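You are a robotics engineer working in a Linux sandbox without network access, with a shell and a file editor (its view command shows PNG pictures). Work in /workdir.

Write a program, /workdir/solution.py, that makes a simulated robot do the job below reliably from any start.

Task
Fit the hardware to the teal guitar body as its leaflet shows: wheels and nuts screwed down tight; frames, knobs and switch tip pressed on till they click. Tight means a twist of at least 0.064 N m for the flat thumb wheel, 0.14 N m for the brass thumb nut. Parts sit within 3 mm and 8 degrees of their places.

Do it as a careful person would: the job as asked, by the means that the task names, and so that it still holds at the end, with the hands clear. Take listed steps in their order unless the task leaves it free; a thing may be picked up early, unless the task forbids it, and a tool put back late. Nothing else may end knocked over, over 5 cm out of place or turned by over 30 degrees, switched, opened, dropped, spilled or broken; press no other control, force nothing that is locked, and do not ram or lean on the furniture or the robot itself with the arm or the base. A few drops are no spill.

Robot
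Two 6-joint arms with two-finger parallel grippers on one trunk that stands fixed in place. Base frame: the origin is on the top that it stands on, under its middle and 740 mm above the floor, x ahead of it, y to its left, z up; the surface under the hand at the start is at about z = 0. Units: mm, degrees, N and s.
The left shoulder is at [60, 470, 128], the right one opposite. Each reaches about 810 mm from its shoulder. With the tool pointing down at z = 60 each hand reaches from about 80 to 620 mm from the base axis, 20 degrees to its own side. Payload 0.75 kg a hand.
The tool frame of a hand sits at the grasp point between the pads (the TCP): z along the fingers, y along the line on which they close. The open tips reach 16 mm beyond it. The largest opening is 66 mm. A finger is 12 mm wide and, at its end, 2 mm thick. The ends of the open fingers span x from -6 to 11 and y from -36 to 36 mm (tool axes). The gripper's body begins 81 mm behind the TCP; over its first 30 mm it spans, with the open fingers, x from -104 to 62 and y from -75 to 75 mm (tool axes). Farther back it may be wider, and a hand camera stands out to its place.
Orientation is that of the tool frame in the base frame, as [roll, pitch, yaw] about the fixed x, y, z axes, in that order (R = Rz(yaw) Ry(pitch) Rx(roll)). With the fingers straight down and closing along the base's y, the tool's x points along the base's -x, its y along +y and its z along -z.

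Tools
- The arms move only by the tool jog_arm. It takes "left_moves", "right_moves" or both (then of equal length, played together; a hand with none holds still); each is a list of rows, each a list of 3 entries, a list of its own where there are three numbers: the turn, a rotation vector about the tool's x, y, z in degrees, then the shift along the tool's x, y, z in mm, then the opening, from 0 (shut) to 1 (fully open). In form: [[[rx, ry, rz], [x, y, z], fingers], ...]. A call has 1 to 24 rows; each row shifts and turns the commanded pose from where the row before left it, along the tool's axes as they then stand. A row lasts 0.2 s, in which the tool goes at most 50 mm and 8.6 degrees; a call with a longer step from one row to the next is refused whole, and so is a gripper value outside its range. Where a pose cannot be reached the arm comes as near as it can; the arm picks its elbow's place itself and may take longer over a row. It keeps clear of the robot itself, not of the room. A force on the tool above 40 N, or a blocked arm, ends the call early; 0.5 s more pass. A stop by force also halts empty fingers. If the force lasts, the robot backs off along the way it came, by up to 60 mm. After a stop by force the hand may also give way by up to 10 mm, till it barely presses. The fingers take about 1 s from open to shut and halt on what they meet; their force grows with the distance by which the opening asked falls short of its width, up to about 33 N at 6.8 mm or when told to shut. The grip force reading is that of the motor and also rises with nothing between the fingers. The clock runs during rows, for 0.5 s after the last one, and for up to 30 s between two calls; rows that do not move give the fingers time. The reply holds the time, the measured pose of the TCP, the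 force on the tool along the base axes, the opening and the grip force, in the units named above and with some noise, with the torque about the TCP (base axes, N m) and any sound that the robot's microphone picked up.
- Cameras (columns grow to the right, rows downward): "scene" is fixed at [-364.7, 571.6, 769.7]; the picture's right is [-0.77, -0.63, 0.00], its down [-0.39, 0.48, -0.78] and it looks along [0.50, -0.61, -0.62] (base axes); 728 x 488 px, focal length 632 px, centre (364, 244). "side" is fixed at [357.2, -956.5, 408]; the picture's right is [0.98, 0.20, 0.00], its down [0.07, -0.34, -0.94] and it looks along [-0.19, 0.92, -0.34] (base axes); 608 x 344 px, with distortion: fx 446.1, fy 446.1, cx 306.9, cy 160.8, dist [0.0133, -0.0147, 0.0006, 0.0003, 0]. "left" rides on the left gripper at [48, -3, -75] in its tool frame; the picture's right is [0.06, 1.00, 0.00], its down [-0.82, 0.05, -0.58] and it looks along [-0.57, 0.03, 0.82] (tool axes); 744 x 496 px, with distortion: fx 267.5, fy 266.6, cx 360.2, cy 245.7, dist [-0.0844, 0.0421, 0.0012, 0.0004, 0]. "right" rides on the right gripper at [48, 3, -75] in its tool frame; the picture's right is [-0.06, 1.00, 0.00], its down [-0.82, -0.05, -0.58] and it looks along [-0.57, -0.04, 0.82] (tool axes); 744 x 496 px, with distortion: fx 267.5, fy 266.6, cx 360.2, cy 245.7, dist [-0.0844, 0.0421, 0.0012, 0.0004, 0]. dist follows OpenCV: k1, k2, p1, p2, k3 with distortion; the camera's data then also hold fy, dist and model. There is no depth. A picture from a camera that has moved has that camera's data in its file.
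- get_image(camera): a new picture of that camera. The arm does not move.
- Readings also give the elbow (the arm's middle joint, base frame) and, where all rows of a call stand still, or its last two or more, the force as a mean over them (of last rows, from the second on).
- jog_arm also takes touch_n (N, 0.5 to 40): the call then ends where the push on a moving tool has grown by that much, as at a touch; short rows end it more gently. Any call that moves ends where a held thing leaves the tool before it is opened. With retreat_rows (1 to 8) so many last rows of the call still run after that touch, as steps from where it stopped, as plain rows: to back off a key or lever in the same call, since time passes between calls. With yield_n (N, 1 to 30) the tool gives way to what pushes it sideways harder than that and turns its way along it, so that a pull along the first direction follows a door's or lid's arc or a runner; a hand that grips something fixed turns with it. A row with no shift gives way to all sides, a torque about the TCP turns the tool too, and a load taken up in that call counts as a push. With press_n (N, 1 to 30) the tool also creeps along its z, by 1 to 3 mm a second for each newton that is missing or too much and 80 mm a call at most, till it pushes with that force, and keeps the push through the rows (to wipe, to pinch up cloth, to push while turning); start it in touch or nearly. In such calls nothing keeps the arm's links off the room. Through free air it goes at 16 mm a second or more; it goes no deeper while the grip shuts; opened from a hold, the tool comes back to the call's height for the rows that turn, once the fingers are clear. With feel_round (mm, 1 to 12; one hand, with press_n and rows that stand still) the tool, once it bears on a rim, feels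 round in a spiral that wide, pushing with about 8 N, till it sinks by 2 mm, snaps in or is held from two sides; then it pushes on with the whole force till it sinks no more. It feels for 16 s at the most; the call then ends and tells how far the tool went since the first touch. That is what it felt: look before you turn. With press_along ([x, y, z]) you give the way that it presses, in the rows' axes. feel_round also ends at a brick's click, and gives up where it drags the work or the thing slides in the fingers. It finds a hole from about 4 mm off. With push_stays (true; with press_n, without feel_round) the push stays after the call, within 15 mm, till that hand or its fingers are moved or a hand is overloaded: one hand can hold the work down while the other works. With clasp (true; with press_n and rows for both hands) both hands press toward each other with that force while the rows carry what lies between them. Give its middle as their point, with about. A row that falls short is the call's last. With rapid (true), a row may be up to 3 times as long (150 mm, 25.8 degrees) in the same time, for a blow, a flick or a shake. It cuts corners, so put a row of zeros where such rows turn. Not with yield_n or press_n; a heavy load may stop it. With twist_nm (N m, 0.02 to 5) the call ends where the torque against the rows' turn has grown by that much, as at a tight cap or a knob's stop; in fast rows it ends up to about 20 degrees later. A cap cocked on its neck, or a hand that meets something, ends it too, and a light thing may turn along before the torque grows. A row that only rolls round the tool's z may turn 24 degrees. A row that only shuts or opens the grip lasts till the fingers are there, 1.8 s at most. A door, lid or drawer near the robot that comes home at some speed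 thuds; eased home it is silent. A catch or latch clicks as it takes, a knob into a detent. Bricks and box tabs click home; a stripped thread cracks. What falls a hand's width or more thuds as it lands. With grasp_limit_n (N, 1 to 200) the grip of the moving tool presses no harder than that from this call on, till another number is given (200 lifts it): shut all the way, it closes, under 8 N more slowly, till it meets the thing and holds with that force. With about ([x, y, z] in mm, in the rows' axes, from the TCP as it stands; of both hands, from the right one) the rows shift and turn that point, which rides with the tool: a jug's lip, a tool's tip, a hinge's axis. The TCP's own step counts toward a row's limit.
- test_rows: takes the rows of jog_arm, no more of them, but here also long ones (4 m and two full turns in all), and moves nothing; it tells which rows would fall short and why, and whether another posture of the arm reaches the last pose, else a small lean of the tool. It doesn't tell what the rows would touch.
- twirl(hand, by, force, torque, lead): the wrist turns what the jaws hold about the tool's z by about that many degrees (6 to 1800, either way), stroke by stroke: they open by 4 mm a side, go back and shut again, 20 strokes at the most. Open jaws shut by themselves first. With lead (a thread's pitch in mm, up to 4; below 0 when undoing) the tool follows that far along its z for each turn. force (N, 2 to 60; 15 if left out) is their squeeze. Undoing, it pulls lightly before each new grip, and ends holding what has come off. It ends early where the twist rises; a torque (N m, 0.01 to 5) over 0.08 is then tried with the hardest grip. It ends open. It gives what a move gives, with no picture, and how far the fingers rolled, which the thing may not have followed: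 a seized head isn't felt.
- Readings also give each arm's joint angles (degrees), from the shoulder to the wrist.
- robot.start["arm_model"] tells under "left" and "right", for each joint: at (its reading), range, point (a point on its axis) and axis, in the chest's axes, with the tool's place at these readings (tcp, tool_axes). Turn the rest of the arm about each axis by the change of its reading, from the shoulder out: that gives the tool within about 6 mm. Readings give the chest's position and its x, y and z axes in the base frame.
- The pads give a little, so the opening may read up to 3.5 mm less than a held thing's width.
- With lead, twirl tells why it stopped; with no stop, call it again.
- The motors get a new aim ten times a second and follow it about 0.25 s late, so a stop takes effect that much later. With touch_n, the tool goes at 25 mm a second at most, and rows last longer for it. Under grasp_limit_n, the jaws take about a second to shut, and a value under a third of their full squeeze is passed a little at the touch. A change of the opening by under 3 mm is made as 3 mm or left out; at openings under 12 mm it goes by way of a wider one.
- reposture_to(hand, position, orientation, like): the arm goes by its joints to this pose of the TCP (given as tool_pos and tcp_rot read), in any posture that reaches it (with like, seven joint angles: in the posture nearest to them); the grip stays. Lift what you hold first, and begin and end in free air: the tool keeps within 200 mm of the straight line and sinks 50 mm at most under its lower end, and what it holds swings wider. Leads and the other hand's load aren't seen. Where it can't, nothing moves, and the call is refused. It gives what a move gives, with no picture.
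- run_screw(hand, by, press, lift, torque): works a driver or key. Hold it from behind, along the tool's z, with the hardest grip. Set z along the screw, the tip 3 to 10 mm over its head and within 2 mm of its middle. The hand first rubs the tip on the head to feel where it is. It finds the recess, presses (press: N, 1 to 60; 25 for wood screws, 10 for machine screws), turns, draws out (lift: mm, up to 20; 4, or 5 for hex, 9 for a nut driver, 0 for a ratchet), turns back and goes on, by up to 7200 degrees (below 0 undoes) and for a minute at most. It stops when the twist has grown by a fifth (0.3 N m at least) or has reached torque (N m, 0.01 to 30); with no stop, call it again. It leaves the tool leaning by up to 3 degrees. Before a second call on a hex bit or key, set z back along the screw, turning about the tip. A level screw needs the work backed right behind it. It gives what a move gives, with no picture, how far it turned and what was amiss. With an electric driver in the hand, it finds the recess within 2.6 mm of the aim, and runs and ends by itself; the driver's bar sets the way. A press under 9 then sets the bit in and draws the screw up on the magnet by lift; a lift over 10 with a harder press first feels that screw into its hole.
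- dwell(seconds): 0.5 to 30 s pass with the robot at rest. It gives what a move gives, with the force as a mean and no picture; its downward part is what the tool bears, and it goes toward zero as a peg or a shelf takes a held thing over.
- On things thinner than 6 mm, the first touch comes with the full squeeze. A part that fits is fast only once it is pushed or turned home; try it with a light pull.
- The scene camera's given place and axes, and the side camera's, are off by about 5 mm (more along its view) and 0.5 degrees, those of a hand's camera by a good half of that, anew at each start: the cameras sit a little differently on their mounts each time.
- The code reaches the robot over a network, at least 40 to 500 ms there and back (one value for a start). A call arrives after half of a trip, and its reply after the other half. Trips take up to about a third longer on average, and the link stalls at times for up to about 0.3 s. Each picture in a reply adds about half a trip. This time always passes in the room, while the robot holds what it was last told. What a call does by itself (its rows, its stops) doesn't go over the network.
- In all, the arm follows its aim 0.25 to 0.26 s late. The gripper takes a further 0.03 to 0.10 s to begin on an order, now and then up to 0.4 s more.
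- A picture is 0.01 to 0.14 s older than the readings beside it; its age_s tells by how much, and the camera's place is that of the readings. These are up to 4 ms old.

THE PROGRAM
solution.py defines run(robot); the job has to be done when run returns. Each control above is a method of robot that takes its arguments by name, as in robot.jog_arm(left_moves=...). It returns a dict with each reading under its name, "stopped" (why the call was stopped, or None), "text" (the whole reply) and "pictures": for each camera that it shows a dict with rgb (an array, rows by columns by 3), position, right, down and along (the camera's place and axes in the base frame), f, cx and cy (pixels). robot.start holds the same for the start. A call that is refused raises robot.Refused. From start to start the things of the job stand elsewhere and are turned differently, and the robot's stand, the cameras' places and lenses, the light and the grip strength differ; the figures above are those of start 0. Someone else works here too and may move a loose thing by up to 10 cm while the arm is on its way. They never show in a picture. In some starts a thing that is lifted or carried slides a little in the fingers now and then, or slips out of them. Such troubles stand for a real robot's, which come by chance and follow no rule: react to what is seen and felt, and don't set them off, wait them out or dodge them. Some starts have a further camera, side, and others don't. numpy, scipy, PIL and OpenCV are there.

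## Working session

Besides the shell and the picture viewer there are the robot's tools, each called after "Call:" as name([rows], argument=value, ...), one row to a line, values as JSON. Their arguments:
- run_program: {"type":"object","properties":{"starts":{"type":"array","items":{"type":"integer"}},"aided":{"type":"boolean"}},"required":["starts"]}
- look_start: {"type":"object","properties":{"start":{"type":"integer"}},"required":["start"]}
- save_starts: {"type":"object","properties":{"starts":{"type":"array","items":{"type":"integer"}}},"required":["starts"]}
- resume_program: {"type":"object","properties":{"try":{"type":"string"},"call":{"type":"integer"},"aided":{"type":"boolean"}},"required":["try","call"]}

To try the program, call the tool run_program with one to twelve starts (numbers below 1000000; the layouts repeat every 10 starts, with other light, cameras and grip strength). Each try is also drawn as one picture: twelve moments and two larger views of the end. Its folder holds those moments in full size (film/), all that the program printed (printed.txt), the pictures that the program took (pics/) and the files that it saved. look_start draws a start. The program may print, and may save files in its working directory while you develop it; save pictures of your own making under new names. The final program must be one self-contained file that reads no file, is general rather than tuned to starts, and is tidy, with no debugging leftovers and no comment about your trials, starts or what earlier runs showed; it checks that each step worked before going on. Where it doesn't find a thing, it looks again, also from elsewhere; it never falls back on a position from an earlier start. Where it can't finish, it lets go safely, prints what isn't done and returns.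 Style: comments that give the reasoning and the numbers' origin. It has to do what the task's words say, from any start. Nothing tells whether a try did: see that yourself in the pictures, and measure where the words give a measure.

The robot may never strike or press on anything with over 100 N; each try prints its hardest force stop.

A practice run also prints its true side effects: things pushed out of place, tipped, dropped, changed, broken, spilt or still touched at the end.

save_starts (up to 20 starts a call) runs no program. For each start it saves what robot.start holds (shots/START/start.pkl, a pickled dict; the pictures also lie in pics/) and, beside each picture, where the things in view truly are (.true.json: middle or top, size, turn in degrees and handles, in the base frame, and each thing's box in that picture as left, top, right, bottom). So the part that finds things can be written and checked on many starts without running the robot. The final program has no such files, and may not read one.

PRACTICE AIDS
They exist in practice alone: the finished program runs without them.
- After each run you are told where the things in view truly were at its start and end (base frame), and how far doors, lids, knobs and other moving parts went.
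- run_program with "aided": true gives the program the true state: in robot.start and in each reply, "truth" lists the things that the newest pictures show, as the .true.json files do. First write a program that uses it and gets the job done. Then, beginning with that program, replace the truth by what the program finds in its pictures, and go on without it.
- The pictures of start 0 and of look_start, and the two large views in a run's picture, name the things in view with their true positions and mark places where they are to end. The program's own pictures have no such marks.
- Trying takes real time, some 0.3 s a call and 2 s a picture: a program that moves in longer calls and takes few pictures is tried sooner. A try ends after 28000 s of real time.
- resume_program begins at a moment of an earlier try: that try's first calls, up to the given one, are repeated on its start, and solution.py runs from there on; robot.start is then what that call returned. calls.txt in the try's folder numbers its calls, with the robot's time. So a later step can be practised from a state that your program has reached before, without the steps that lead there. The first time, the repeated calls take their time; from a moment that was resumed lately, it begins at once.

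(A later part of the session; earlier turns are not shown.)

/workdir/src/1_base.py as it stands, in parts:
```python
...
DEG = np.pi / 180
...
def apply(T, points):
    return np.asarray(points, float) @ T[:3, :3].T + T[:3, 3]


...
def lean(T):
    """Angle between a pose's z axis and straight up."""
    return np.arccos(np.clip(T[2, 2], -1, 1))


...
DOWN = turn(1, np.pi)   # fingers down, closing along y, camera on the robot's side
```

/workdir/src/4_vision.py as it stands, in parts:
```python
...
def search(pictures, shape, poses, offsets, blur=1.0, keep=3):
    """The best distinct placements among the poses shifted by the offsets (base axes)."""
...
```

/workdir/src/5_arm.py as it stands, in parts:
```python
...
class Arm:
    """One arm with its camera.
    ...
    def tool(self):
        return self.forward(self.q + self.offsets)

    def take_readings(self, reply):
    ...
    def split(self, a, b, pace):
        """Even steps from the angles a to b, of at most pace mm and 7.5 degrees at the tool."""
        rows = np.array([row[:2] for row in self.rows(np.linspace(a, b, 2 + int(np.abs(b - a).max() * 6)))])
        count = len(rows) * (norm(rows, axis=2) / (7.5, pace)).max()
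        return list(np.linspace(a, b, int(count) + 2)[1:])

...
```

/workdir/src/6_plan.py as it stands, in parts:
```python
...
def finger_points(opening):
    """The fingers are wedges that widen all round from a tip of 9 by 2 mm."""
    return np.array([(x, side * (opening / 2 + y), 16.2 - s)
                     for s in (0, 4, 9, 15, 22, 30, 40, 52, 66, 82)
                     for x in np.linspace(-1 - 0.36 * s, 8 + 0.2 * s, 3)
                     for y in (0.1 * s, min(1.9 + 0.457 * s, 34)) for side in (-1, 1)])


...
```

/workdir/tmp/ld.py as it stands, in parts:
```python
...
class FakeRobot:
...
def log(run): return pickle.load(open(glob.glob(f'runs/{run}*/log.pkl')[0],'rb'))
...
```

```bash
cd /workdir && awk '/===== 12/{p=1} /===== 13/{p=0} p' runs/026_start89/notes.txt | awk -F'[][]' '$2<=1382' | grep -v "test_rows" | cut -c1-200 | head -70; grep -c test_rows runs/026_start89/notes.txt; grep "test_rows" runs/026_start89/notes.txt | sed -n '1,3p;20,24p' | cut -c1-260
```

```text
[818] ===== 12 switch tip  
[821] plan switch tip right 6.5 (99.3 -369.9 6.2|90.0 -0.0 104.2) tool (119.1 -360.8 18.1|0.0 20.0 49.2) shove (159.3 -329.9 6.2|90.0 -0.0 104.2)
[824] spot (0.46 -1.08 0.30|0.04 -5.50 -0.00) z -1.2 0.94 35 
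[826] spot (0.46 -1.41 -0.22|0.03 0.77 0.00) z -2.6 0.94 35 
[827]   <  right hand out of reach, approached as far as the arm can: row 1 (row 1: the arm would meet the robot's body; short by 11.0 mm and 0.0 degrees)
[828] reset [-0.1 -0.1 -0.1] [0.1 1.1 1.8]
[828] TROUBLE the arm cannot get there
[830] ===== 12 switch tip  
[890] seek switch tip [] 
[943] seek switch tip [] 
[1200]    rack (540.0 282.3 -0.2|0.1 0.2 69.5) 0.43 4
[1200]    rack (477.2 263.2 0.0|0.0 -0.1 68.9) 0.36 4
[1200]    rack (525.1 314.6 0.5|-0.7 0.3 68.6) 0.97 4
[1200]    cand switch tip (291.6 6.1 58.3|90.0 0.0 -168.1) 0.73 0 0.0 1
[1200]    cand switch tip (284.8 7.1 64.4|90.0 -0.0 178.7) 0.88 0 0.0 1
[1200] seek switch tip ['(284.8 7.1 64.4|90.0 -0.0 178.7)'] 
[1201] plan switch tip left 10.8 (284.8 7.1 64.4|90.0 -0.0 178.7) tool (285.3 28.8 73.0|0.0 45.0 88.7) regrip (450.0 300.0 0.0|0.0 0.0 -75.0)
[1203] spot (3.44 -0.00 3.59|0.02 89.32 -0.01) z 58.1 0.87 21 
[1204] plan switch tip left 14.3 (288.4 10.6 64.4|-90.0 0.0 -90.6) tool (302.4 10.4 77.0|0.0 -0.0 -0.6) regrip (260.9 305.2 6.3|-90.0 0.0 -120.0)
[1206] spot (1.64 0.62 2.72|-0.03 -89.81 0.00) z 57.5 0.87 35 
[1207] plan switch tip left 10.9 (291.1 8.9 63.8|-90.0 0.0 -0.8) tool (291.4 30.7 73.0|0.0 45.0 89.2) regrip (450.0 300.0 0.0|0.0 0.0 -75.0)
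[1209] spot (15.17 -0.02 32.88|-0.02 -179.86 0.02) z 57.5 0.94 22 
[1210] plan switch tip left 14.4 (306.7 41.6 63.8|-90.0 0.0 179.0) tool (306.5 27.6 77.0|0.0 -0.0 -91.0) regrip (260.9 305.2 6.3|-90.0 0.0 -120.0)
[1213] spot (-17.10 0.05 1.32|-0.00 82.16 -0.01) z 57.4 0.66 35 
[1228]    rack (295.8 126.8 -0.3|0.0 -0.2 179.8) 0.41 3
[1228]    rack (284.7 126.8 -0.0|-0.1 0.1 -0.3) 0.42 3
[1228]    rack (399.3 152.5 -0.1|-0.0 0.2 0.3) 0.31 2
[1228]    rack (200.9 85.0 -0.3|-0.0 0.1 93.0) 0.2 1
[1228]    cand switch tip (460.1 95.2 0.1|0.0 -0.0 -0.1) 0.53 2.69 2.4 3
[1228] seek switch tip [] 
[1243]    rack (456.7 145.4 -0.2|0.1 0.1 74.6) 0.27 3
[1243]    rack (296.7 127.0 -0.2|-0.0 -0.0 -0.3) 0.5 3
[1243]    rack (518.9 312.8 0.4|-0.6 0.1 68.6) 0.96 1
[1243]    cand switch tip (519.1 185.2 6.4|90.0 -0.0 -2.7) 0.68 0.15 1.8 4
[1243] seek switch tip ['(519.1 185.2 6.4|90.0 -0.0 -2.7)'] 
[1243] TROUBLE it lies where no hand can take it
[1245] ===== 12 switch tip  
[1260]    rack (476.0 262.4 0.1|0.0 -0.0 68.9) 0.29 2
[1260]    rack (478.4 268.5 -0.0|0.0 0.0 68.9) 0.31 2
[1260]    rack (497.7 246.0 0.8|-0.1 -0.3 68.8) 0.59 2
[1260]    rack (523.7 310.4 0.0|0.0 0.0 67.5) 0.0 0
[1260]    cand switch tip (566.6 353.9 11.3|109.9 -0.0 -118.3) 0.76 1.77 0.0 1
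[1260] seek switch tip [] 
[1276]    rack (542.5 288.4 -0.2|0.1 0.3 68.7) 0.52 2
[1276]    rack (494.8 310.1 -0.1|-0.0 0.3 68.5) 0.52 2
[1276]    rack (524.2 313.2 0.8|-0.5 0.2 68.7) 1.0 2
[1276] seek switch tip [] 
[1373]    rack (344.1 -394.7 -0.4|1.2 0.4 87.4) 0.9 3
[1373]    rack (524.9 313.1 0.8|-0.4 0.0 68.8) 0.97 4
[1373]    cand switch tip (98.2 -367.5 6.2|90.0 0.0 91.5) 0.78 0.35 0.9 4
[1373]    cand switch tip (119.5 -367.3 6.3|90.0 -0.0 -91.1) 0.7 0.28 1.2 4
[1373] seek switch tip ['(98.2 -367.5 6.2|90.0 0.0 91.5)'] 
[1375] plan switch tip right 4.3 (98.2 -367.5 6.2|90.0 0.0 91.5) tool (110.3 -358.3 18.4|0.0 15.0 73.5) shove (158.2 -327.5 6.2|90.0 0.0 91.5)
[1378] spot (-1.25 -0.90 1.67|0.05 5.46 -0.00) z -1.0 0.91 35 
[1380] spot (-0.20 -0.98 -0.07|-0.01 1.70 -0.00) z -1.9 1.01 35 
331
[819]   < test_rows right hand would fall short: row 13 (row 13: the arm would meet the robot's body; short by 20.0 mm and 0.0 degrees; no clear posture reaches the last pose from here; it does with the tool turned by [-11.0, -10.0, 5.0] degrees about the base
[831]   < test_rows right hand would fall short: row 1 (row 1: the arm would meet the robot's body; short by 8.0 mm and 0.0 degrees; another posture of the arm reaches the last pose)
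[832]   < test_rows right hand would fall short: row 1 (row 1: the arm would meet the robot's body; short by 8.0 mm and 0.0 degrees; another posture of the arm reaches the last pose)
[849]   < test_rows right hand would fall short: row 1 (row 1: the arm would meet the robot's body; short by 7.0 mm and 0.0 degrees; another posture of the arm reaches the last pose)
[850]   < test_rows right hand would fall short: row 1 (row 1: the arm would meet the robot's body; short by 7.0 mm and 0.0 degrees; another posture of the arm reaches the last pose)
[851]   < test_rows right hand would fall short: row 1 (row 1: the arm would meet the robot's body; short by 7.0 mm and 0.0 degrees; another posture of the arm reaches the last pose)
[852]   < test_rows right hand would fall short: row 1 (row 1: the arm would meet the robot's body; short by 7.0 mm and 0.0 degrees; another posture of the arm reaches the last pose)
[853]   < test_rows right hand would fall short: row 1 (row 1: the arm would meet the robot's body; short by 7.0 mm and 0.0 degrees; another posture of the arm reaches the last pose)
```

```bash
cd /workdir && for s in 64 80 83; do echo "-- $s"; awk '/===== 3 /{p=1} /===== 4/{p=0} p' runs/026_start$s/notes.txt | grep -E "lowered|push|TROUBLE|regrip|again|plan|in hand" | cut -c1-150; done; echo; awk '/===== 0 /{p=1} /===== 1 /{p=0} p' runs/026_start89/notes.txt | grep -v "cand\|rack\|test_rows" | cut -c1-170 | head -40;  awk '/===== 16 /{p=1} p' runs/026_start89/notes.txt | grep -v "cand\|rack\|test_rows" | cut -c1-150 | head -40
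```

```text
-- 64
[233] plan pickup frame left 3.2 (356.8 309.9 -0.8|-0.1 0.1 5.1) tool (357.5 303.0 18.1|-0.1 19.9 -84.9) fit 
[244] in hand (-0.61 -0.09 -0.04|-0.56 0.16 -0.20) 0.92 332 w 45.8
[246] in hand (-0.60 -0.11 0.04|-0.72 0.07 -0.25) 0.9 664 w 45.8
[248] in hand (-0.60 -0.11 0.07|-0.74 0.00 -0.26) 0.88 996 w 45.8
[264] lowered [ -1.62   0.06 -15.63] of 15.3 T[339.0, -58.0] yaw -88.0 tilt 2 z [42.0, 54.0]
[265] push 12 [-0.19  0.05 -0.18] [ 4.83 -1.92  7.78] 45.8 []
[266] push 16 [-0.41  0.   -0.73] [ 6.46 -3.42 11.92] 46.0 []
[267] push 20 [-0.61  0.03 -1.04] [ 8.29 -5.43 16.81] 46.0 ['snap']
[274] regrip [ -2.63  -0.42 -19.5 ] T[340.0, -58.0] yaw -90.0 tilt 0 z [43.0, 52.0]
[278]   again [-0.12 -0.25  0.73]
[280] push 12 [-0.19 -0.55 -0.1 ] [ 0.17  1.52 11.15] 45.8 ['snap', 'pop']
[281] push 16 [-0.19 -0.45 -0.2 ] [ 2.37  4.82 16.45] 45.8 ['snap', 'pop']
[282] push 20 [-0.19 -0.55 -0.3 ] [ 0.2   1.17 18.35] 45.8 ['snap', 'pop']
[283] push 24 [-0.27 -0.24 -0.8 ] [ 2.3   4.48 21.47] 45.8 ['snap', 'pop']
[284] push 28 [-0.27 -0.24 -0.8 ] [ 3.79  7.2  27.1 ] 45.8 ['snap', 'pop']
[284] TROUBLE it did not click
[288] in hand (-0.09 -0.05 -0.28|-0.01 -0.08 -0.42) 0.73 319 w 45.8
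[290] in hand (-0.11 -0.06 -0.25|-0.22 -0.05 -0.40) 0.73 638 w 45.8
[292] in hand (-0.10 -0.06 -0.22|-0.17 -0.04 -0.42) 0.75 957 w 45.8
[301] lowered [  0.49   0.44 -14.97] of 15.3 T[340.0, -58.0] yaw -90.0 tilt 0 z [43.0, 52.0]
[302] push 12 [-0.19 -0.75  0.  ] [ 2.94  5.48 15.04] 45.8 []
[303] push 16 [-0.39 -0.97 -0.1 ] [ 0.22  1.34 16.46] 45.8 []
[304] push 20 [-0.37 -0.46 -0.8 ] [-0.83  0.17 19.13] 45.8 []
[305] push 24 [-0.37 -0.56 -0.8 ] [-0.91 -0.32 23.49] 45.8 []
[306] push 28 [-0.37 -0.56 -0.8 ] [ 1.92  4.24 29.97] 45.8 []
-- 80
[229] plan pickup frame left 3.4 (191.3 276.5 -0.9|-0.1 0.1 118.8) tool (197.4 279.9 18.1|-0.1 19.9 28.8) fit 
[241] in hand (-0.68 0.02 -0.96|0.42 0.38 -0.13) 0.81 331 w 45.9
[243] in hand (-0.69 0.01 -0.87|0.31 0.42 -0.14) 0.84 662 w 45.9
[245] in hand (-0.68 0.03 -0.84|0.33 0.36 -0.13) 0.83 993 w 45.9
[255] lowered [ -1.87   1.13 -15.41] of 15.3 T[339.0, -58.0] yaw 91.0 tilt 1 z [43.0, 53.0]
[256] push 12 [-0.23 -0.03 -0.2 ] [ 3.49  0.4  11.77] 45.9 []
[257] push 16 [-0.29  0.04 -0.43] [ 10.03 -12.71  17.72] 45.9 []
[258] push 20 [-0.4   0.11 -1.16] [ 10.6  -11.79  20.95] 45.9 ['snap']
[265] regrip [ -1.8   -2.14 -18.77] T[340.0, -58.0] yaw 92.0 tilt 0 z [43.0, 52.0]
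[272]   again [-0.9  0.3  1.1]
[274] push 12 [-0.22 -0.58 -0.17] [-0.6  -1.21 11.46] 45.9 ['snap', 'pop']
[275] push 16 [-0.13 -0.45 -0.28] [ 3.65  4.69 16.77] 45.9 ['snap', 'pop']
[276] push 20 [-0.1  -0.57 -0.47] [ 0.18  0.98 18.62] 45.9 ['snap', 'pop']
[277] push 24 [ 0.28 -0.24 -1.38] [ 1.28  1.52 22.2 ] 45.9 ['snap', 'pop']
[278] push 28 [ 0.38 -0.24 -1.48] [ 2.52  3.05 30.02] 45.9 ['snap', 'pop']
[278] TROUBLE it did not click
[282] in hand (0.33 0.00 -0.21|0.03 -0.23 -2.07) 0.84 320 w 45.9
[284] in hand (0.32 -0.03 -0.18|-0.16 -0.26 -2.10) 0.84 640 w 45.9
[286] in hand (0.32 -0.07 -0.11|0.01 -0.35 -2.12) 0.83 957 w 45.9
[294] lowered [  0.05  -0.13 -14.6 ] of 15.3 T[340.0, -59.0] yaw 91.0 tilt 0 z [43.0, 53.0]
[295] push 12 [-0.07  0.08 -0.09] [ 3.71  5.6  13.57] 45.9 []
[296] push 16 [-0.03  0.06 -0.17] [ 2.01  3.06 15.22] 45.9 []
[297] push 20 [-0.13 -0.04 -0.27] [ 1.56  3.16 19.01] 45.9 []
[298] push 24 [ 0.48  0.5  -1.18] [ 3.64  6.91 23.68] 45.9 ['snap']
-- 83
[230] plan pickup frame left 3.5 (567.9 271.6 1.3|-0.6 0.0 83.4) tool (560.8 272.5 19.3|0.0 20.6 173.4) fit 
[244] in hand (-0.11 0.02 -0.30|0.36 -0.12 0.21) 0.81 329 w 45.9
[246] in hand (-0.09 0.01 -0.22|0.27 -0.26 0.22) 0.79 658 w 45.9
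[248] in hand (-0.09 0.01 -0.19|0.23 -0.27 0.20) 0.78 987 w 45.9
[256] lowered [  0.43   1.38 -15.15] of 15.3 T[340.0, -57.0] yaw 91.0 tilt 1 z [42.0, 53.0]
[257] push 12 [-0.28  0.33  0.1 ] [ 4.77 -2.23 13.08] 45.9 []
[258] push 16 [-0.47  0.41 -0.14] [ 7.84 -6.28 16.8 ] 45.9 []
[259] push 20 [-0.36  0.52 -0.11] [ 7.82 -3.71 21.89] 45.9 []
[260] push 24 [-0.56  0.65 -0.03] [ 9.96 -6.62 26.72] 45.9 []
[261] push 28 [-0.42  0.73  0.03] [ 9.48 -0.64 28.12] 45.9 []
[268] regrip [ -0.52  -3.01 -22.84] T[340.0, -58.0] yaw 90.0 tilt 0 z [43.0, 52.0]
[272]   again [-0.61 -0.1   0.07]
[274] push 12 [-0.07  0.08 -0.31] [ 1.7   3.84 12.96] 45.9 []
[275] push 16 [-0.17  0.08 -0.41] [ 1.66  3.71 16.33] 45.9 []
[276] push 20 [-0.17  0.28 -0.61] [ 1.34  4.1  19.13] 45.9 []
[277] push 24 [-0.16  0.58 -1.01] [ 2.28  4.6  24.44] 45.9 []
[278] push 28 [-0.14  0.59 -1.13] [ 0.88  2.19 27.97] 45.9 []
[278] TROUBLE it did not click
[282] in hand (0.45 -0.05 -0.54|-0.06 0.05 -0.07) 0.76 317 w 45.9
[284] in hand (0.45 -0.05 -0.50|-0.04 0.10 -0.08) 0.78 634 w 45.9
[286] in hand (0.45 -0.04 -0.48|-0.03 0.07 -0.10) 0.78 951 w 45.9
[295] lowered [ -0.51   0.42 -15.4 ] of 15.3 T[340.0, -58.0] yaw 90.0 tilt 1 z [42.0, 53.0]
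[296] push 12 [-0.08 -0.13 -0.41] [ 2.68  4.73 13.63] 45.9 []
[297] push 16 [-0.08 -0.21 -0.61] [ 0.98  3.29 17.31] 45.9 []
[298] push 20 [-0.18 -0.11 -0.61] [ 2.23  5.23 21.96] 45.9 []
[299] push 24 [-0.15 -0.13 -0.73] [ 0.95  3.26 24.89] 45.9 []
[300] push 28 [-0.23 -0.06 -0.74] [ 1.68  4.98 29.48] 45.9 []
[305] regrip [ -0.59   0.91 -28.27] T[340.0, -58.0] yaw 91.0 tilt 0 z [43.0, 52.0]
[309]   again [-0.22 -0.69 -0.6 ]
[311] push 12 [-0.1 -0.  -0.2] [ 2.17  3.54 13.65] 45.9 []
[312] push 16 [-0.2  -0.03 -0.3 ] [ 2.19  4.29 17.73] 45.9 []
[313] push 20 [ 0.13  0.08 -1.31] [ 1.66  3.87 19.94] 45.9 ['snap']

[131] ===== 0 silver pickup  
[133] plan silver pickup left 3.3 (60.8 274.2 -0.9|-0.1 -0.0 21.2) tool (66.8 267.0 34.3|0.0 35.0 -50.8) shove (120.8 274.2 -0.9|-0.1 -0.0 21.2)
[136] spot (-0.08 0.02 -1.48|-0.26 -0.14 -0.01) z -2.7 1.01 272 T[64.0, 274.0] yaw 21.0 tilt 0 z [0.0, 34.0]
[138] spot (0.04 -0.51 0.26|-0.34 -0.21 0.22) z -2.7 0.93 272 T[64.0, 274.0] yaw 21.0 tilt 0 z [0.0, 34.0]
[141] at grip [-0.46  0.54 -0.18]
[142] shut 37.2 [-0.91  1.1  -0.53]
[143] shoved [ 1.44 -1.35 -0.17] [-1.8  0.1  0.8] 37.2
[161] seek silver pickup ['(120.3 275.1 -1.4|-0.1 0.1 39.2)'] T[122.0, 276.0] yaw 40.0 tilt 0 z [0.0, 34.0] T[87.0, 90.0] yaw -35.0 tilt 0 z [0.0, 34.0]
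[162] plan silver pickup left 0.2 (120.3 275.1 -1.4|-0.1 0.1 39.2) tool (122.8 272.1 37.5|-0.1 4.9 -50.8) fit 
[164] spot (0.68 1.03 0.62|0.25 0.05 0.50) z -1.0 1.09 272 T[122.0, 276.0] yaw 40.0 tilt 0 z [0.0, 34.0]
[166] spot (0.09 0.30 0.52|0.52 0.08 -0.17) z -0.8 1.12 272 T[122.0, 276.0] yaw 40.0 tilt 0 z [0.0, 34.0]
[169] at grip [ 0.52 -0.35  0.43]
[170] shut 37.2 [-0.34  0.1   0.04]
[172]   <  heard: thud | row 6: the held thing left the tool [cmd=meas]
[172] TROUBLE stopped in row 6 (left hand): the held thing left the tool
[176] ===== 0 silver pickup  
[191] seek silver pickup ['(136.9 236.6 -1.6|-0.6 0.5 45.5)'] T[140.0, 238.0] yaw 46.0 tilt 0 z [0.0, 34.0] T[87.0, 90.0] yaw -35.0 tilt 0 z [0.0, 34.0]
[192] plan silver pickup left 0.1 (136.9 236.6 -1.6|-0.6 0.5 45.5) tool (139.0 235.0 37.6|-0.5 -0.6 -44.4) fit 
[194] spot (0.61 0.27 2.18|-1.44 0.13 0.13) z -0.0 1.08 290 T[140.0, 238.0] yaw 46.0 tilt 0 z [0.0, 34.0]
[196] spot (-0.22 -0.18 0.08|-0.21 0.24 -0.05) z 0.0 1.13 290 T[140.0, 238.0] yaw 46.0 tilt 0 z [0.0, 34.0]
[200] at grip [-0.28 -0.19  0.12]
[201] shut 37.2 [-0.54  0.68 -0.77]
[204] in hand (-0.35 0.01 -0.31|-0.27 -0.12 0.19) 0.86 273 w 37.2
[204]   body (0.89 -0.59 -1.34|-0.11 0.01 0.01) 0.98 204
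[206] in hand (-0.35 0.01 -0.31|-0.29 -0.12 0.19) 0.86 546 w 37.2
[206]   body (-0.03 0.21 0.52|-0.08 0.09 -0.02) 0.96 156
[208] in hand (-0.35 0.02 -0.32|-0.35 -0.11 0.19) 0.86 819 w 37.2
[208]   body (0.24 -0.20 -0.18|0.01 -0.00 0.02) 0.97 154
[212] hover [0.2  0.21 3.33]
[213]     lower 7.0 [ 0.46  0.37 -3.39] [0.2 0.2 0.2]
[214]     lower 7.0 [  0.13  -0.33 -10.62] [-0.2 -0.9  1.8]
[215]     lower 7.0 [ -0.05   0.1  -17.43] [ 1.5 -0.2  4.6]
[217]     lower 7.0 [  0.38  -0.19 -17.96] [-0.5  -0.08  7.78]
[217] lowered [  0.93  -0.05 -17.96] of 17.7 T[341.0, 28.0] yaw 90.0 tilt 0 z [24.0, 58.0]
[221]   body (0.02 0.10 -0.95|0.15 -0.07 0.01) 0.98 165
[221] inspect (0.83 0.56 0.30|2.26 -0.10 -0.03) 1.15 290 T[341.0, 29.0] yaw 90.0 tilt 0 z [24.0, 58.0]
[1658] ===== 16 gold knob  
[1659] plan gold knob right 0.0 (294.7 -268.6 -0.0|0.0 -0.1 0.0) tool (295.4 -265.7 19.7|-0.1 -0.0 75.0) fit 
[1661] spot (0.71 -0.16 0.88|0.32 -0.04 -0.00) z 0.8 0.92 116 T[303.0, -266.0] yaw -24.0 tilt 0 z [0.0, 16.0]
[1663] spot (0.05 0.18 -0.03|0.23 -0.13 0.00) z 0.7 0.87 118 T[303.0, -266.0] yaw -24.0 tilt 0 z [0.0, 16.0]
[1666] at grip [ 0.31 -0.12  0.16]
[1667] shut 23.7 [ 0.65 -0.76 -0.53]
[1670] in hand (0.48 0.02 -0.95|0.06 0.24 -0.00) 0.68 75 w 23.7
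[1670]   body (0.49 0.11 -0.78|0.01 0.01 0.07) 0.78 271
[1672] in hand (0.56 -0.01 -1.04|0.06 0.23 -0.00) 0.67 152 w 23.7
[1672]   body (0.03 -0.04 -0.03|-0.01 -0.04 -0.01) 0.72 240
[1674] in hand (0.54 0.07 -0.86|0.26 0.36 -0.00) 0.68 225 w 23.7
[1674]   body (-0.16 0.20 -0.07|0.02 -0.02 -0.01) 0.72 211
[1675] hover [0.08 0.53 3.69]
[1677]     lower 6.9 [ 0.2   0.47 -1.77] [0.78 2.85 4.67]
[1679]     lower 6.9 [-0.1   0.59 -3.61] [0.55 2.31 7.71]
[1681]     lower 6.9 [-0.    0.   -3.81] [0.58 1.64 7.41]
[1681] lowered [-0.1   0.6  -3.81] of 8.9 T[230.0, -93.0] yaw -44.0 tilt 9 z [46.0, 67.0]
[1681] TROUBLE it did not go onto its place
[1683] ===== 16 gold knob held 
[1685] in hand (0.52 -0.10 -0.06|-0.05 0.03 -0.01) 0.63 75 w 23.4
[1685]   body (0.20 0.01 -0.87|0.06 -0.01 0.11) 0.72 205
[1687] in hand (0.64 -0.15 -0.28|-0.19 -0.02 -0.01) 0.64 148 w 23.4
[1687]   body (-0.14 -0.62 0.31|-0.11 0.12 -0.13) 0.64 192
[1689] in hand (0.65 -0.17 -0.36|-0.25 0.10 -0.01) 0.65 222 w 23.4
[1689]   body (-0.07 -0.10 0.28|0.04 -0.13 -0.01) 0.62 180
[1691] hover [-0.46  0.15  3.02]
[1692]     lower 6.9 [-0.23  0.7  -3.02] [1.4 1.5 2.6]
[1695]     lower 6.9 [-0.21 -0.38 -4.73] [2.97 5.18 8.46]
[1697]     lower 6.9 [ 0.29  0.   -5.23] [1.32 3.14 7.52]
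[1697] lowered [-0.14  0.32 -5.23] of 8.9 T[229.0, -93.0] yaw -30.0 tilt 8 z [46.0, 65.0]
[1698] push 12 [-0.64 -1.02 -2.49] [1.68 2.4  7.9 ] 23.2 []
[1699]   <  heard: snap
[1699] push 16 [-0.55 -1.32 -3.59] [ 1.78  3.42 15.42] 23.2 ['snap']
[1703] real 1388 cpu 167
```

```bash
cd /workdir && grep -n "pop" runs/02[3-6]*/notes.txt | grep "heard" | cut -c1-120; cat tmp/raw.py; python3 tmp/raw.py 026_start64 264-285
```

```text
runs/023_start32/notes.txt:149:[279]   <  heard: pop
runs/024_start58/notes.txt:454:[934]   <  heard: pop
runs/026_start64/notes.txt:133:[268]   <  heard: pop
runs/026_start75/notes.txt:128:[264]   <  heard: pop
runs/026_start80/notes.txt:127:[259]   <  heard: pop
runs/026_start82/notes.txt:451:[927]   <  heard: pop
exec(open('tmp/ld.py').read())
rs=[[int(x) for x in (a.split('-')*2)[:2]] for a in sys.argv[2:]]
for n,name,k,r in log(sys.argv[1]):
    if name in('get_image','test_rows') or not any(a<=n<=b for a,b in rs): continue
    s='left' if 'left_moves' in k else 'right'; rows=k.get(s+'_moves',[])
    print(n,len(rows),np.sum([r_[1] for r_ in rows],0).round(1),np.sum([r_[0] for r_ in rows],0).round(1),{a:b for a,b in k.items() if 'moves' not in a},r[s+'_tool_pos'],r[s+'_tcp_rot'],r[s+'_width'],r[s+'_force'],'t',r['clock'])
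264 5 [-5.4 -1.6  4.4] [-0.1 -2.6 -0.9] {} [336.5, -49.7, 63.6] [178.6, -14.2, 1.4] 45.8 [8.0, -12.2, 10.2] t 355.9
265 4 [-1.9 -0.4  2.2] [-0.3 -2.1 -0.9] {} [336.6, -49.8, 64.1] [177.5, -12.0, 2.4] 45.8 [2.9, 2.6, 7.1] t 357.4
266 5 [-6.3 -0.9  6.9] [ 0.5 -1.6 -0.1] {} [336.5, -49.9, 63.8] [177.1, -11.2, 2.8] 46.0 [5.1, 0.8, 10.7] t 359.1
267 5 [-6.2 -1.   7.3] [ 0.5 -1.6 -0.1] {} [336.4, -49.9, 63.7] [176.7, -10.5, 3.1] 46.0 [8.4, -6.6, 16.9] t 360.9
268 7 [ 33.3   8.1 -43.1] [-5.   4.8 -1.2] {} [337.0, -50.0, 64.4] [176.8, -10.5, 3.0] 46.0 [-0.9, 2.7, -4.6] t 363.0
269 2 [0. 0. 0.] [0. 0. 0.] {} [336.6, -49.5, 64.8] [177.0, -10.4, 3.0] 56.8 [-1.8, 2.5, -2.1] t 364.3
270 6 [  6.7   3.3 -38.4] [-0.3 -0.1  0.6] {} [335.8, -50.1, 104.7] [176.4, -10.2, 3.0] 56.8 [-2.1, 5.2, -3.4] t 366.2
271 24 [ 414.6  -83.7 -117.5] [  12.3   -0.7 -169.1] {} [304.2, 367.9, 226.8] [-175.9, -0.4, 170.4] 56.8 [3.6, -1.7, 2.7] t 371.7
272 3 [14.4 10.1  3.2] [ 0.4  0.4 -7.4] {} [290.5, 379.5, 222.4] [-175.5, -1.5, 178.0] 56.8 [4.7, -1.3, 2.0] t 373.0
273 14 [-57.  321.8 141.7] [ 2.2 -0.2  0.2] {} [345.1, -58.6, 80.1] [-179.2, -0.2, -178.1] 60.0 [1.1, 1.4, 2.9] t 376.5
275 4 [ 1.4 -0.3 -5.8] [-1.7  0.2  0.3] {} [341.6, -58.2, 78.1] [179.8, -1.0, -178.3] 60.0 [3.6, 7.6, 1.3] t 378.6
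276 2 [-0.7 -0.1  4.3] [ 0.  -0.4  0.1] {} [342.6, -58.6, 76.4] [179.8, -0.6, -178.5] 60.0 [3.4, 3.8, 1.5] t 379.7
277 2 [ 0.6 -0.3 14.9] [ 0.5  0.4 -0.4] {} [343.0, -58.5, 66.2] [179.7, -0.6, -178.1] 60.0 [1.1, 1.2, 2.0] t 380.8
278 2 [1.  0.5 5.6] [ 0.  -0.   0.2] {} [342.7, -58.7, 59.9] [179.7, -0.6, -178.2] 60.0 [1.5, 2.5, 1.8] t 382.1
279 7 [-0.  0.  0.] [-0. -0. -0.] {} [342.4, -58.9, 58.2] [179.6, -0.6, -178.2] 45.8 [3.2, 3.3, 5.5] t 384.6
280 6 [ 1.9 -7.1 15.2] [1.9 1.3 0. ] {} [342.2, -59.4, 58.1] [179.8, -0.6, -178.1] 45.8 [-1.1, 1.0, 12.3] t 386.6
281 4 [ 1.  -1.7  5.2] [ 0.6  0.4 -0. ] {} [342.2, -59.3, 58.0] [179.8, -0.6, -178.1] 45.8 [3.8, 5.7, 17.8] t 388.1
282 4 [ 1.  -1.7  5.2] [ 0.6  0.4 -0. ] {} [342.2, -59.4, 57.9] [179.8, -0.6, -178.1] 45.8 [-1.4, 0.5, 18.0] t 389.6
283 4 [ 1.  -1.7  5.2] [ 0.6  0.4 -0. ] {} [342.1, -59.1, 57.4] [179.8, -0.5, -178.1] 45.8 [3.0, 5.3, 21.9] t 391.1
284 4 [ 1.  -1.6  5.6] [ 0.6  0.4 -0. ] {} [342.1, -59.1, 57.4] [179.8, -0.5, -178.1] 45.8 [4.9, 8.5, 27.7] t 392.6
285 6 [ -7.3  13.6 -42.9] [-4.9 -3.2  0. ] {} [341.2, -59.8, 57.7] [180.0, -0.8, -178.1] 45.8 [-0.6, 0.3, -1.1] t 394.6
```

```bash
cd /workdir && cat > tmp/t28.py <<'E'
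import re,glob
for d in sorted(glob.glob('/workdir/runs/02[4-9]*')):
    step=None; out=[]
    for l in open(d+'/notes.txt'):
        m=re.match(r'\[(\d+)\] +(.*)',l)
        if not m: continue
        t=m[2]
        if t.startswith('====='):
            step=int(t.split()[1])
            if step in (2,3) and 'held' not in t: out.append(f' |{step}')
        if step in (2,3):
            if t.startswith('plan'): out.append(' '+t.split()[3][0]+re.search(r'tool \(.*?\|\S+ (\S+)',t)[1]+':')
            if t.startswith('push'):
                f=re.findall(r'\[(.*?)\]',t); z=float(f[0].split()[2]); F=[float(x) for x in f[1].split()]
                last=f' {F[2]:.0f}N/{(F[0]**2+F[1]**2)**.5:.0f}({z:.1f})'
                if 'snap' in f[2].split(',')[-1] or t.startswith('push 28'): out.append(last+('*' if 'snap' in f[2].split(',')[-1] else 'x'))
            if t.startswith('regrip'): out.append(' R')
            if 'heard: pop' in t: out.append(' POP')
            if t.startswith('TROUBLE'): out.append(' !')
    print(d[-11:],''.join(out))
E
python3 tmp/t28.py
```

```text
024_start32  |2 l-0.2: 19N/4(-1.2)* |3 r-25.1: 17N/12(-0.6)*
024_start33  |2 l-0.2: 19N/7(-0.9)* |3 l20.7: 16N/7(-2.0)*
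024_start41  |2 l-0.1: 20N/6(-1.2)* |3 l14.7: 13N/7(-0.8)*
024_start55  |2 l0.2: 20N/1(-0.9)* |3 l19.9: 19N/9(-13.8)*
024_start58  |2 l0.0: 19N/6(-1.3)* |3 l19.9: 17N/17(-1.3)*
024_start59  |2 l-0.2: 17N/2(-1.3)* |3 l19.5: 17N/15(-1.2)*
024_start60  |2 l-0.4: 19N/3(-0.9)* |3 l19.4: 17N/13(-1.2)*
024_start64  |2 l0.1: 19N/5(-1.3)* |3 l19.8: 17N/6(-1.3)*
025_start64  |2 l0.0: 22N/4(-1.2)* |3 l19.9: 14N/7(-1.0)*
025_start71  |2 l-0.1: 18N/2(-1.0)* |3 l14.9: 27N/8(-0.5)x R 26N/1(-0.2)x R 20N/6(-1.2)*
025_start72  |2 l-0.2: l-0.5: 19N/1(-1.4)* |3 r-25.1: 15N/15(-1.2)*
025_start73  |2 l-0.5: 21N/6(-1.2)* |3 l20.8: 19N/15(-1.8)*
025_start75  |2 l0.2: 19N/1(-1.1)* |3 l19.9: ! |3 ! |3 !
025_start76  |2 l20.1: 17N/10(-1.9)* |3 r-34.9: R 19N/2(-1.4)*
025_start77 
025_start78  |2 l0.1: 19N/9(-1.1)* |3 l20.0: l20.1: 15N/13(-1.6)*
026_start64  |2 l0.0: 19N/9(-1.2)* |3 l19.9: 17N/10(-1.0)* POP R 27N/8(-0.8)x ! 30N/5(-0.8)x
026_start75  |2 l0.2: 19N/0(-1.3)* |3 l19.9: 20N/16(-0.9)* POP R 22N/6(-1.5)*
026_start80  |2 l-0.1: 18N/2(-1.0)* |3 l19.9: 21N/16(-1.2)* POP R 30N/4(-1.5)x ! 24N/8(-1.2)*
026_start81  |2 l-0.1: 20N/7(-1.2)* |3 l14.8: 17N/6(-1.2)*
026_start82  |2 l-0.1: 20N/1(-1.3)* |3 r-25.1: r-0.0: 20N/3(-1.2)*
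026_start83  |2 l-0.1: 20N/11(-1.0)* |3 l20.6: 28N/10(0.0)x R 28N/2(-1.1)x ! 29N/5(-0.7)x R 20N/4(-1.3)*
026_start87  |2 l-0.1: 21N/7(-1.3)* |3 l15.0: 18N/19(-1.7)*
026_start89  |2 l-0.0: 20N/4(-1.4)* |3 l19.5: 18N/5(-2.7)*
```

```bash
cd /workdir && diff <(cat old/src_ctx9/[58]_*.py) <(cat src/[58]_*.py) | head -70; cat > tmp/t29.py <<'E'
exec(open('/workdir/tmp/ld.py').read())
for d in sorted(glob.glob('runs/02[4-9]*')):
    if not os.path.exists(d+'/cal.pkl'): continue
    B,cal=pickle.load(open(d+'/cal.pkl','rb')); arms={}
    n=int(d.split('start')[1])
    L={e[0]:e for e in log(d[5:])}
    for side,off,m in cal: a=arms[side]=Arm(FakeRobot(n%20),side,[]); a.offsets=off
    step=None; out=[]
    for l in open(d+'/notes.txt'):
        m=re.match(r'\[(\d+)\] +(.*)',l)
        if not m: continue
        t=m[2]
        if t.startswith('====='): step=int(t.split()[1])
        if step in (2,3) and t.startswith('push') and (t.endswith("'snap']") or t.startswith('push 28')):
            e=L[int(m[1])]; a=arms['left' if 'left_moves' in e[2] else 'right']; a.take_readings(e[3])
            z=apply(a.tool,finger_points(46))[:,2].min()-42
            nx=L[int(m[1])+1][3]; 
            out.append('%d%s %s %.0f° tip %.1f relax %s%s |'%(step,a.side[0],'*' if t.endswith("'snap']") else 'x',lean(a.tool@DOWN)/DEG,z,np.round(nx[a.side+'_force']),' '+str(nx.get('heard')) if nx.get('heard') else ''))
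    print(d[-11:],*out)
E
python3 tmp/t29.py
```

```text
53c53
<     def __init__(self, robot, side):
---
>     def __init__(self, robot, side, sounds):
54a55
>         self.sounds = sounds   # what the microphone has picked up, whichever arm moved
58c59
<         self.opening, self.sounds = FULL_OPENING, []
---
>         self.opening = FULL_OPENING
229,233d229
<     def soft_step(self, T):
<         """A step up or down from T that makes about 9 N if it is blocked."""
<         levers = self.levers(T)
<         return np.clip(9 / norm(inv(levers.T @ (levers / STIFFNESS[:, None]))[:, 2]), 2.5, 7)
< 
235,240c231,235
<         """Pull up lightly; whether the hand comes free."""
<         start, step = self.tool, self.soft_step(self.tool)
<         self.relax()
<         for steps in (1, 1.6):
<             self.move(shift(z=1 + steps * step) @ start, touching=True)
<             note('pull %.1f' % step, self.miss(start), self.force)   #D
---
>         """Pull up too lightly to shift the guitar; whether the hand comes free."""
>         start = self.tool
>         for force in (4, 7):
>             self.push(start, -force)
>             note('pull', force, self.miss(start), self.force)   #D
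253c248,250
<         step = self.soft_step(T)
---
>         levers = self.levers(T)
>         stiffness = inv(levers.T @ (levers / STIFFNESS[:, None]))
>         step = np.clip(9 / norm(stiffness[:, 2]), 2.5, 7)   # makes about 9 N if it is blocked
366,367c363,364
< # The twist reading holds up to 0.14 N m of friction; beyond that, these are 1.6 times what is asked or more.
< TIGHT = {THUMB_WHEEL: 0.30, THUMB_NUT: 0.36}
---
> # The twist reading holds 0.09 to 0.14 N m of friction; beyond that, these leave more than is asked.
> TIGHT = {THUMB_WHEEL: 0.25, THUMB_NUT: 0.31}
382c379,380
<         self.arms = [Arm(robot, side) for side in ("right", "left")]
---
>         self.sounds = []
>         self.arms = [Arm(robot, side, self.sounds) for side in ("right", "left")]
386a385
>         self.taken_at = None      # where that part was when the jaws shut on it
567a567
>         self.taken_at = self.arm.tool @ self.grip
585,588c585,591
<         arm.follow([shift(z=4) @ start] + arm.line(shift(z=4) @ end, 8, shift(z=4) @ start) + [end], touching=True)
<         note('shoved', arm.miss(end), arm.force, arm.width)   #D
<         self.lost = middle(self.held, way.goal)
<         self.let_go()
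---
>         up, over = shift(z=4) @ start, shift(z=4) @ end
>         try:
>             arm.follow([up] + arm.line(over, 8, up) + [end], touching=True)
>             note('shoved', arm.miss(end), arm.force, arm.width)   #D
>         finally:   # a pinch is no grip to go on with
>             self.lost = apply(arm.tool, PAD)
>             self.let_go()
595a599,600
>         if norm(middle(self.held, found.pose) - middle(self.held, self.grip)) > 2:   # it has slid
>             self.grip = found.pose
689c694
<         arm.sounds.clear()
---
>         self.sounds.clear()
024_start32 2l * 0° tip 1.5 relax [-2.  3. -6.] | 3r * 22° tip 1.6 relax [ 2. -1. -8.] |
024_start33 2l * 1° tip 1.1 relax [ 1. -3. -3.] | 3l * 11° tip 1.4 relax [ -4.   8. -11.] |
024_start41 2l * 1° tip 0.8 relax [-2.  1. -4.] | 3l * 12° tip 1.2 relax [-2.  9. -6.] |
024_start55 2l * 0° tip 2.3 relax [-0.  0. -2.] | 3l * 13° tip 1.7 relax [  5. -14.   5.] |
024_start58 2l * 0° tip 2.0 relax [-3.  2. -3.] | 3l * 17° tip 3.5 relax [-0.  1. -4.] |
024_start59 2l * 1° tip 1.0 relax [-4.  4. -6.] | 3l * 14° tip -0.6 relax [-3.  6. -7.] |
024_start60 2l * 1° tip 2.6 relax [-5.  5. -6.] | 3l * 15° tip 0.8 relax [-2.  4. -6.] |
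024_start64 2l * 1° tip 2.2 relax [ 6. -8. -3.] | 3l * 15° tip 1.9 relax [-4. 11. -8.] |
025_start64 2l * 1° tip 1.6 relax [ 1. -2. -2.] | 3l * 17° tip 3.1 relax [ 2. -2. -1.] |
025_start71 2l * 0° tip 2.0 relax [ 1. -2. -2.] | 3l x 11° tip -0.5 relax [-4. 10. -3.] | 3r x 0° tip 1.1 relax [-4. -4. -2.] | 3r * 0° tip 2.1 relax [ 3.  4. -0.] |
025_start72 2l * 1° tip -0.4 relax [-4.  5. -5.] | 3r * 21° tip 2.2 relax [ 0. -3. -7.] |
025_start73 2l * 1° tip 1.7 relax [ 3. -4.  0.] | 3l * 16° tip 3.2 relax [  5. -11.   1.] |
025_start75 2l * 0° tip 2.1 relax [-3.  7. -8.] |
025_start76 2l * 16° tip 6.1 relax [ 0.  0. -3.] | 3r * 0° tip 3.0 relax [-4. -6. -6.] |
025_start77
025_start78 2l * 2° tip 1.6 relax [-1. -1. -5.] | 3l * 16° tip 3.4 relax [ 5. -9. -1.] |
026_start64 2l * 1° tip 1.0 relax [ 5. -8. -2.] | 3l * 14° tip 3.0 relax [-1.  3. -5.] pop | 3r x 0° tip -0.0 relax [-1.  0. -1.] | 3r x 0° tip -0.2 relax [-0. -0. -1.] |
026_start75 2l * 0° tip 2.5 relax [ 0. -0. -2.] | 3l * 15° tip 1.7 relax [-1.  2. -3.] pop | 3r * 0° tip 0.7 relax [-3. -5. -8.] |
026_start80 2l * 1° tip 2.5 relax [-2.  5. -4.] | 3l * 16° tip 1.3 relax [  5. -11.   3.] pop | 3r x 0° tip -0.1 relax [-2. -4. -2.] | 3r * 0° tip -0.1 relax [-0.  0. -2.] |
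026_start81 2l * 1° tip 1.9 relax [-2.  2. -4.] | 3l * 9° tip 0.1 relax [-5. 12. -9.] |
026_start82 2l * 1° tip 1.4 relax [-1.  3. -2.] | 3r * 0° tip 1.9 relax [-3. -3. -4.] |
026_start83 2l * 1° tip 0.8 relax [-1. -1. -2.] | 3l x 14° tip -0.4 relax [  6. -14.   2.] | 3r x 0° tip 0.4 relax [ 0.  1. -1.] | 3r x 1° tip 0.2 relax [-0.  1.  2.] | 3r * 0° tip 2.4 relax [-3. -4. -6.] |
026_start87 2l * 0° tip 1.3 relax [-4.  8. -7.] | 3l * 11° tip -0.0 relax [  7. -17.   3.] |
026_start89 2l * 1° tip 0.8 relax [-3.  4. -6.] | 3l * 15° tip 1.4 relax [ 3. -7.  2.] |
```

```bash
cd /workdir && cat > tmp/t30.py <<'E'
import re,glob,collections,sys,numpy as np
R=collections.defaultdict(list)
for d in sorted(glob.glob('/workdir/runs/'+(sys.argv[1] if len(sys.argv)>1 else '02[4-9]')+'*')):
    L=[m[1] for l in open(d+'/notes.txt') if (m:=re.match(r'\[\d+\] +(.*)',l))]
    for i,t in enumerate(L):
        if t.startswith('====='): kind=re.match(r'===== \d+ (.*?)( held| placed|  |$)',t)[1].strip()
        if t.startswith('hover'): h=np.array(re.search(r'\[(.*?)\]',t)[1].split(),float); felt=False
        if t.startswith('felt'): felt=True
        if t.startswith('lowered'):
            R[kind].append((np.hypot(*h[:2]),felt,L[i+1].startswith('TROUBLE')))
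for k,v in R.items():
    v=np.array(v,float); s=''
    for a,b in ((0,.6),(.6,1),(1,9)):
        m=(v[:,0]>=a)&(v[:,0]<b); s+=' | %.1f-: n %2d felt %2d fail %2d'%(a,m.sum(),v[m,1].sum(),v[m,2].sum())
    print('%-14s'%k,s)
E
python3 tmp/t30.py
```

```text
silver pickup   | 0.0-: n  8 felt  0 fail  2 | 0.6-: n  8 felt  0 fail  0 | 1.0-: n 11 felt  0 fail  1
black pickup    | 0.0-: n  7 felt  0 fail  0 | 0.6-: n  6 felt  0 fail  0 | 1.0-: n 10 felt  0 fail  0
pickup frame    | 0.0-: n 16 felt  0 fail  0 | 0.6-: n 13 felt  0 fail  0 | 1.0-: n 19 felt  0 fail  0
thumb wheel     | 0.0-: n 17 felt  0 fail  0 | 0.6-: n 18 felt  1 fail  0 | 1.0-: n  9 felt  1 fail  0
tailpiece       | 0.0-: n  8 felt  0 fail  0 | 0.6-: n  9 felt  0 fail  0 | 1.0-: n  5 felt  0 fail  0
bridge          | 0.0-: n  6 felt  0 fail  0 | 0.6-: n 10 felt  0 fail  0 | 1.0-: n  6 felt  2 fail  0
thumb nut       | 0.0-: n 18 felt  0 fail  0 | 0.6-: n 14 felt  0 fail  0 | 1.0-: n 12 felt  0 fail  0
switch ring     | 0.0-: n 10 felt  5 fail  2 | 0.6-: n  9 felt  4 fail  0 | 1.0-: n  5 felt  3 fail  0
pickguard       | 0.0-: n  7 felt  1 fail  0 | 0.6-: n  7 felt  1 fail  0 | 1.0-: n  8 felt  5 fail  0
switch tip      | 0.0-: n  7 felt  1 fail  2 | 0.6-: n 10 felt  5 fail  2 | 1.0-: n 13 felt  6 fail  5
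black knob      | 0.0-: n 18 felt  2 fail  0 | 0.6-: n  8 felt  2 fail  0 | 1.0-: n 14 felt  4 fail  0
gold knob       | 0.0-: n 17 felt  2 fail  1 | 0.6-: n 14 felt  3 fail  0 | 1.0-: n 10 felt  3 fail  0
```

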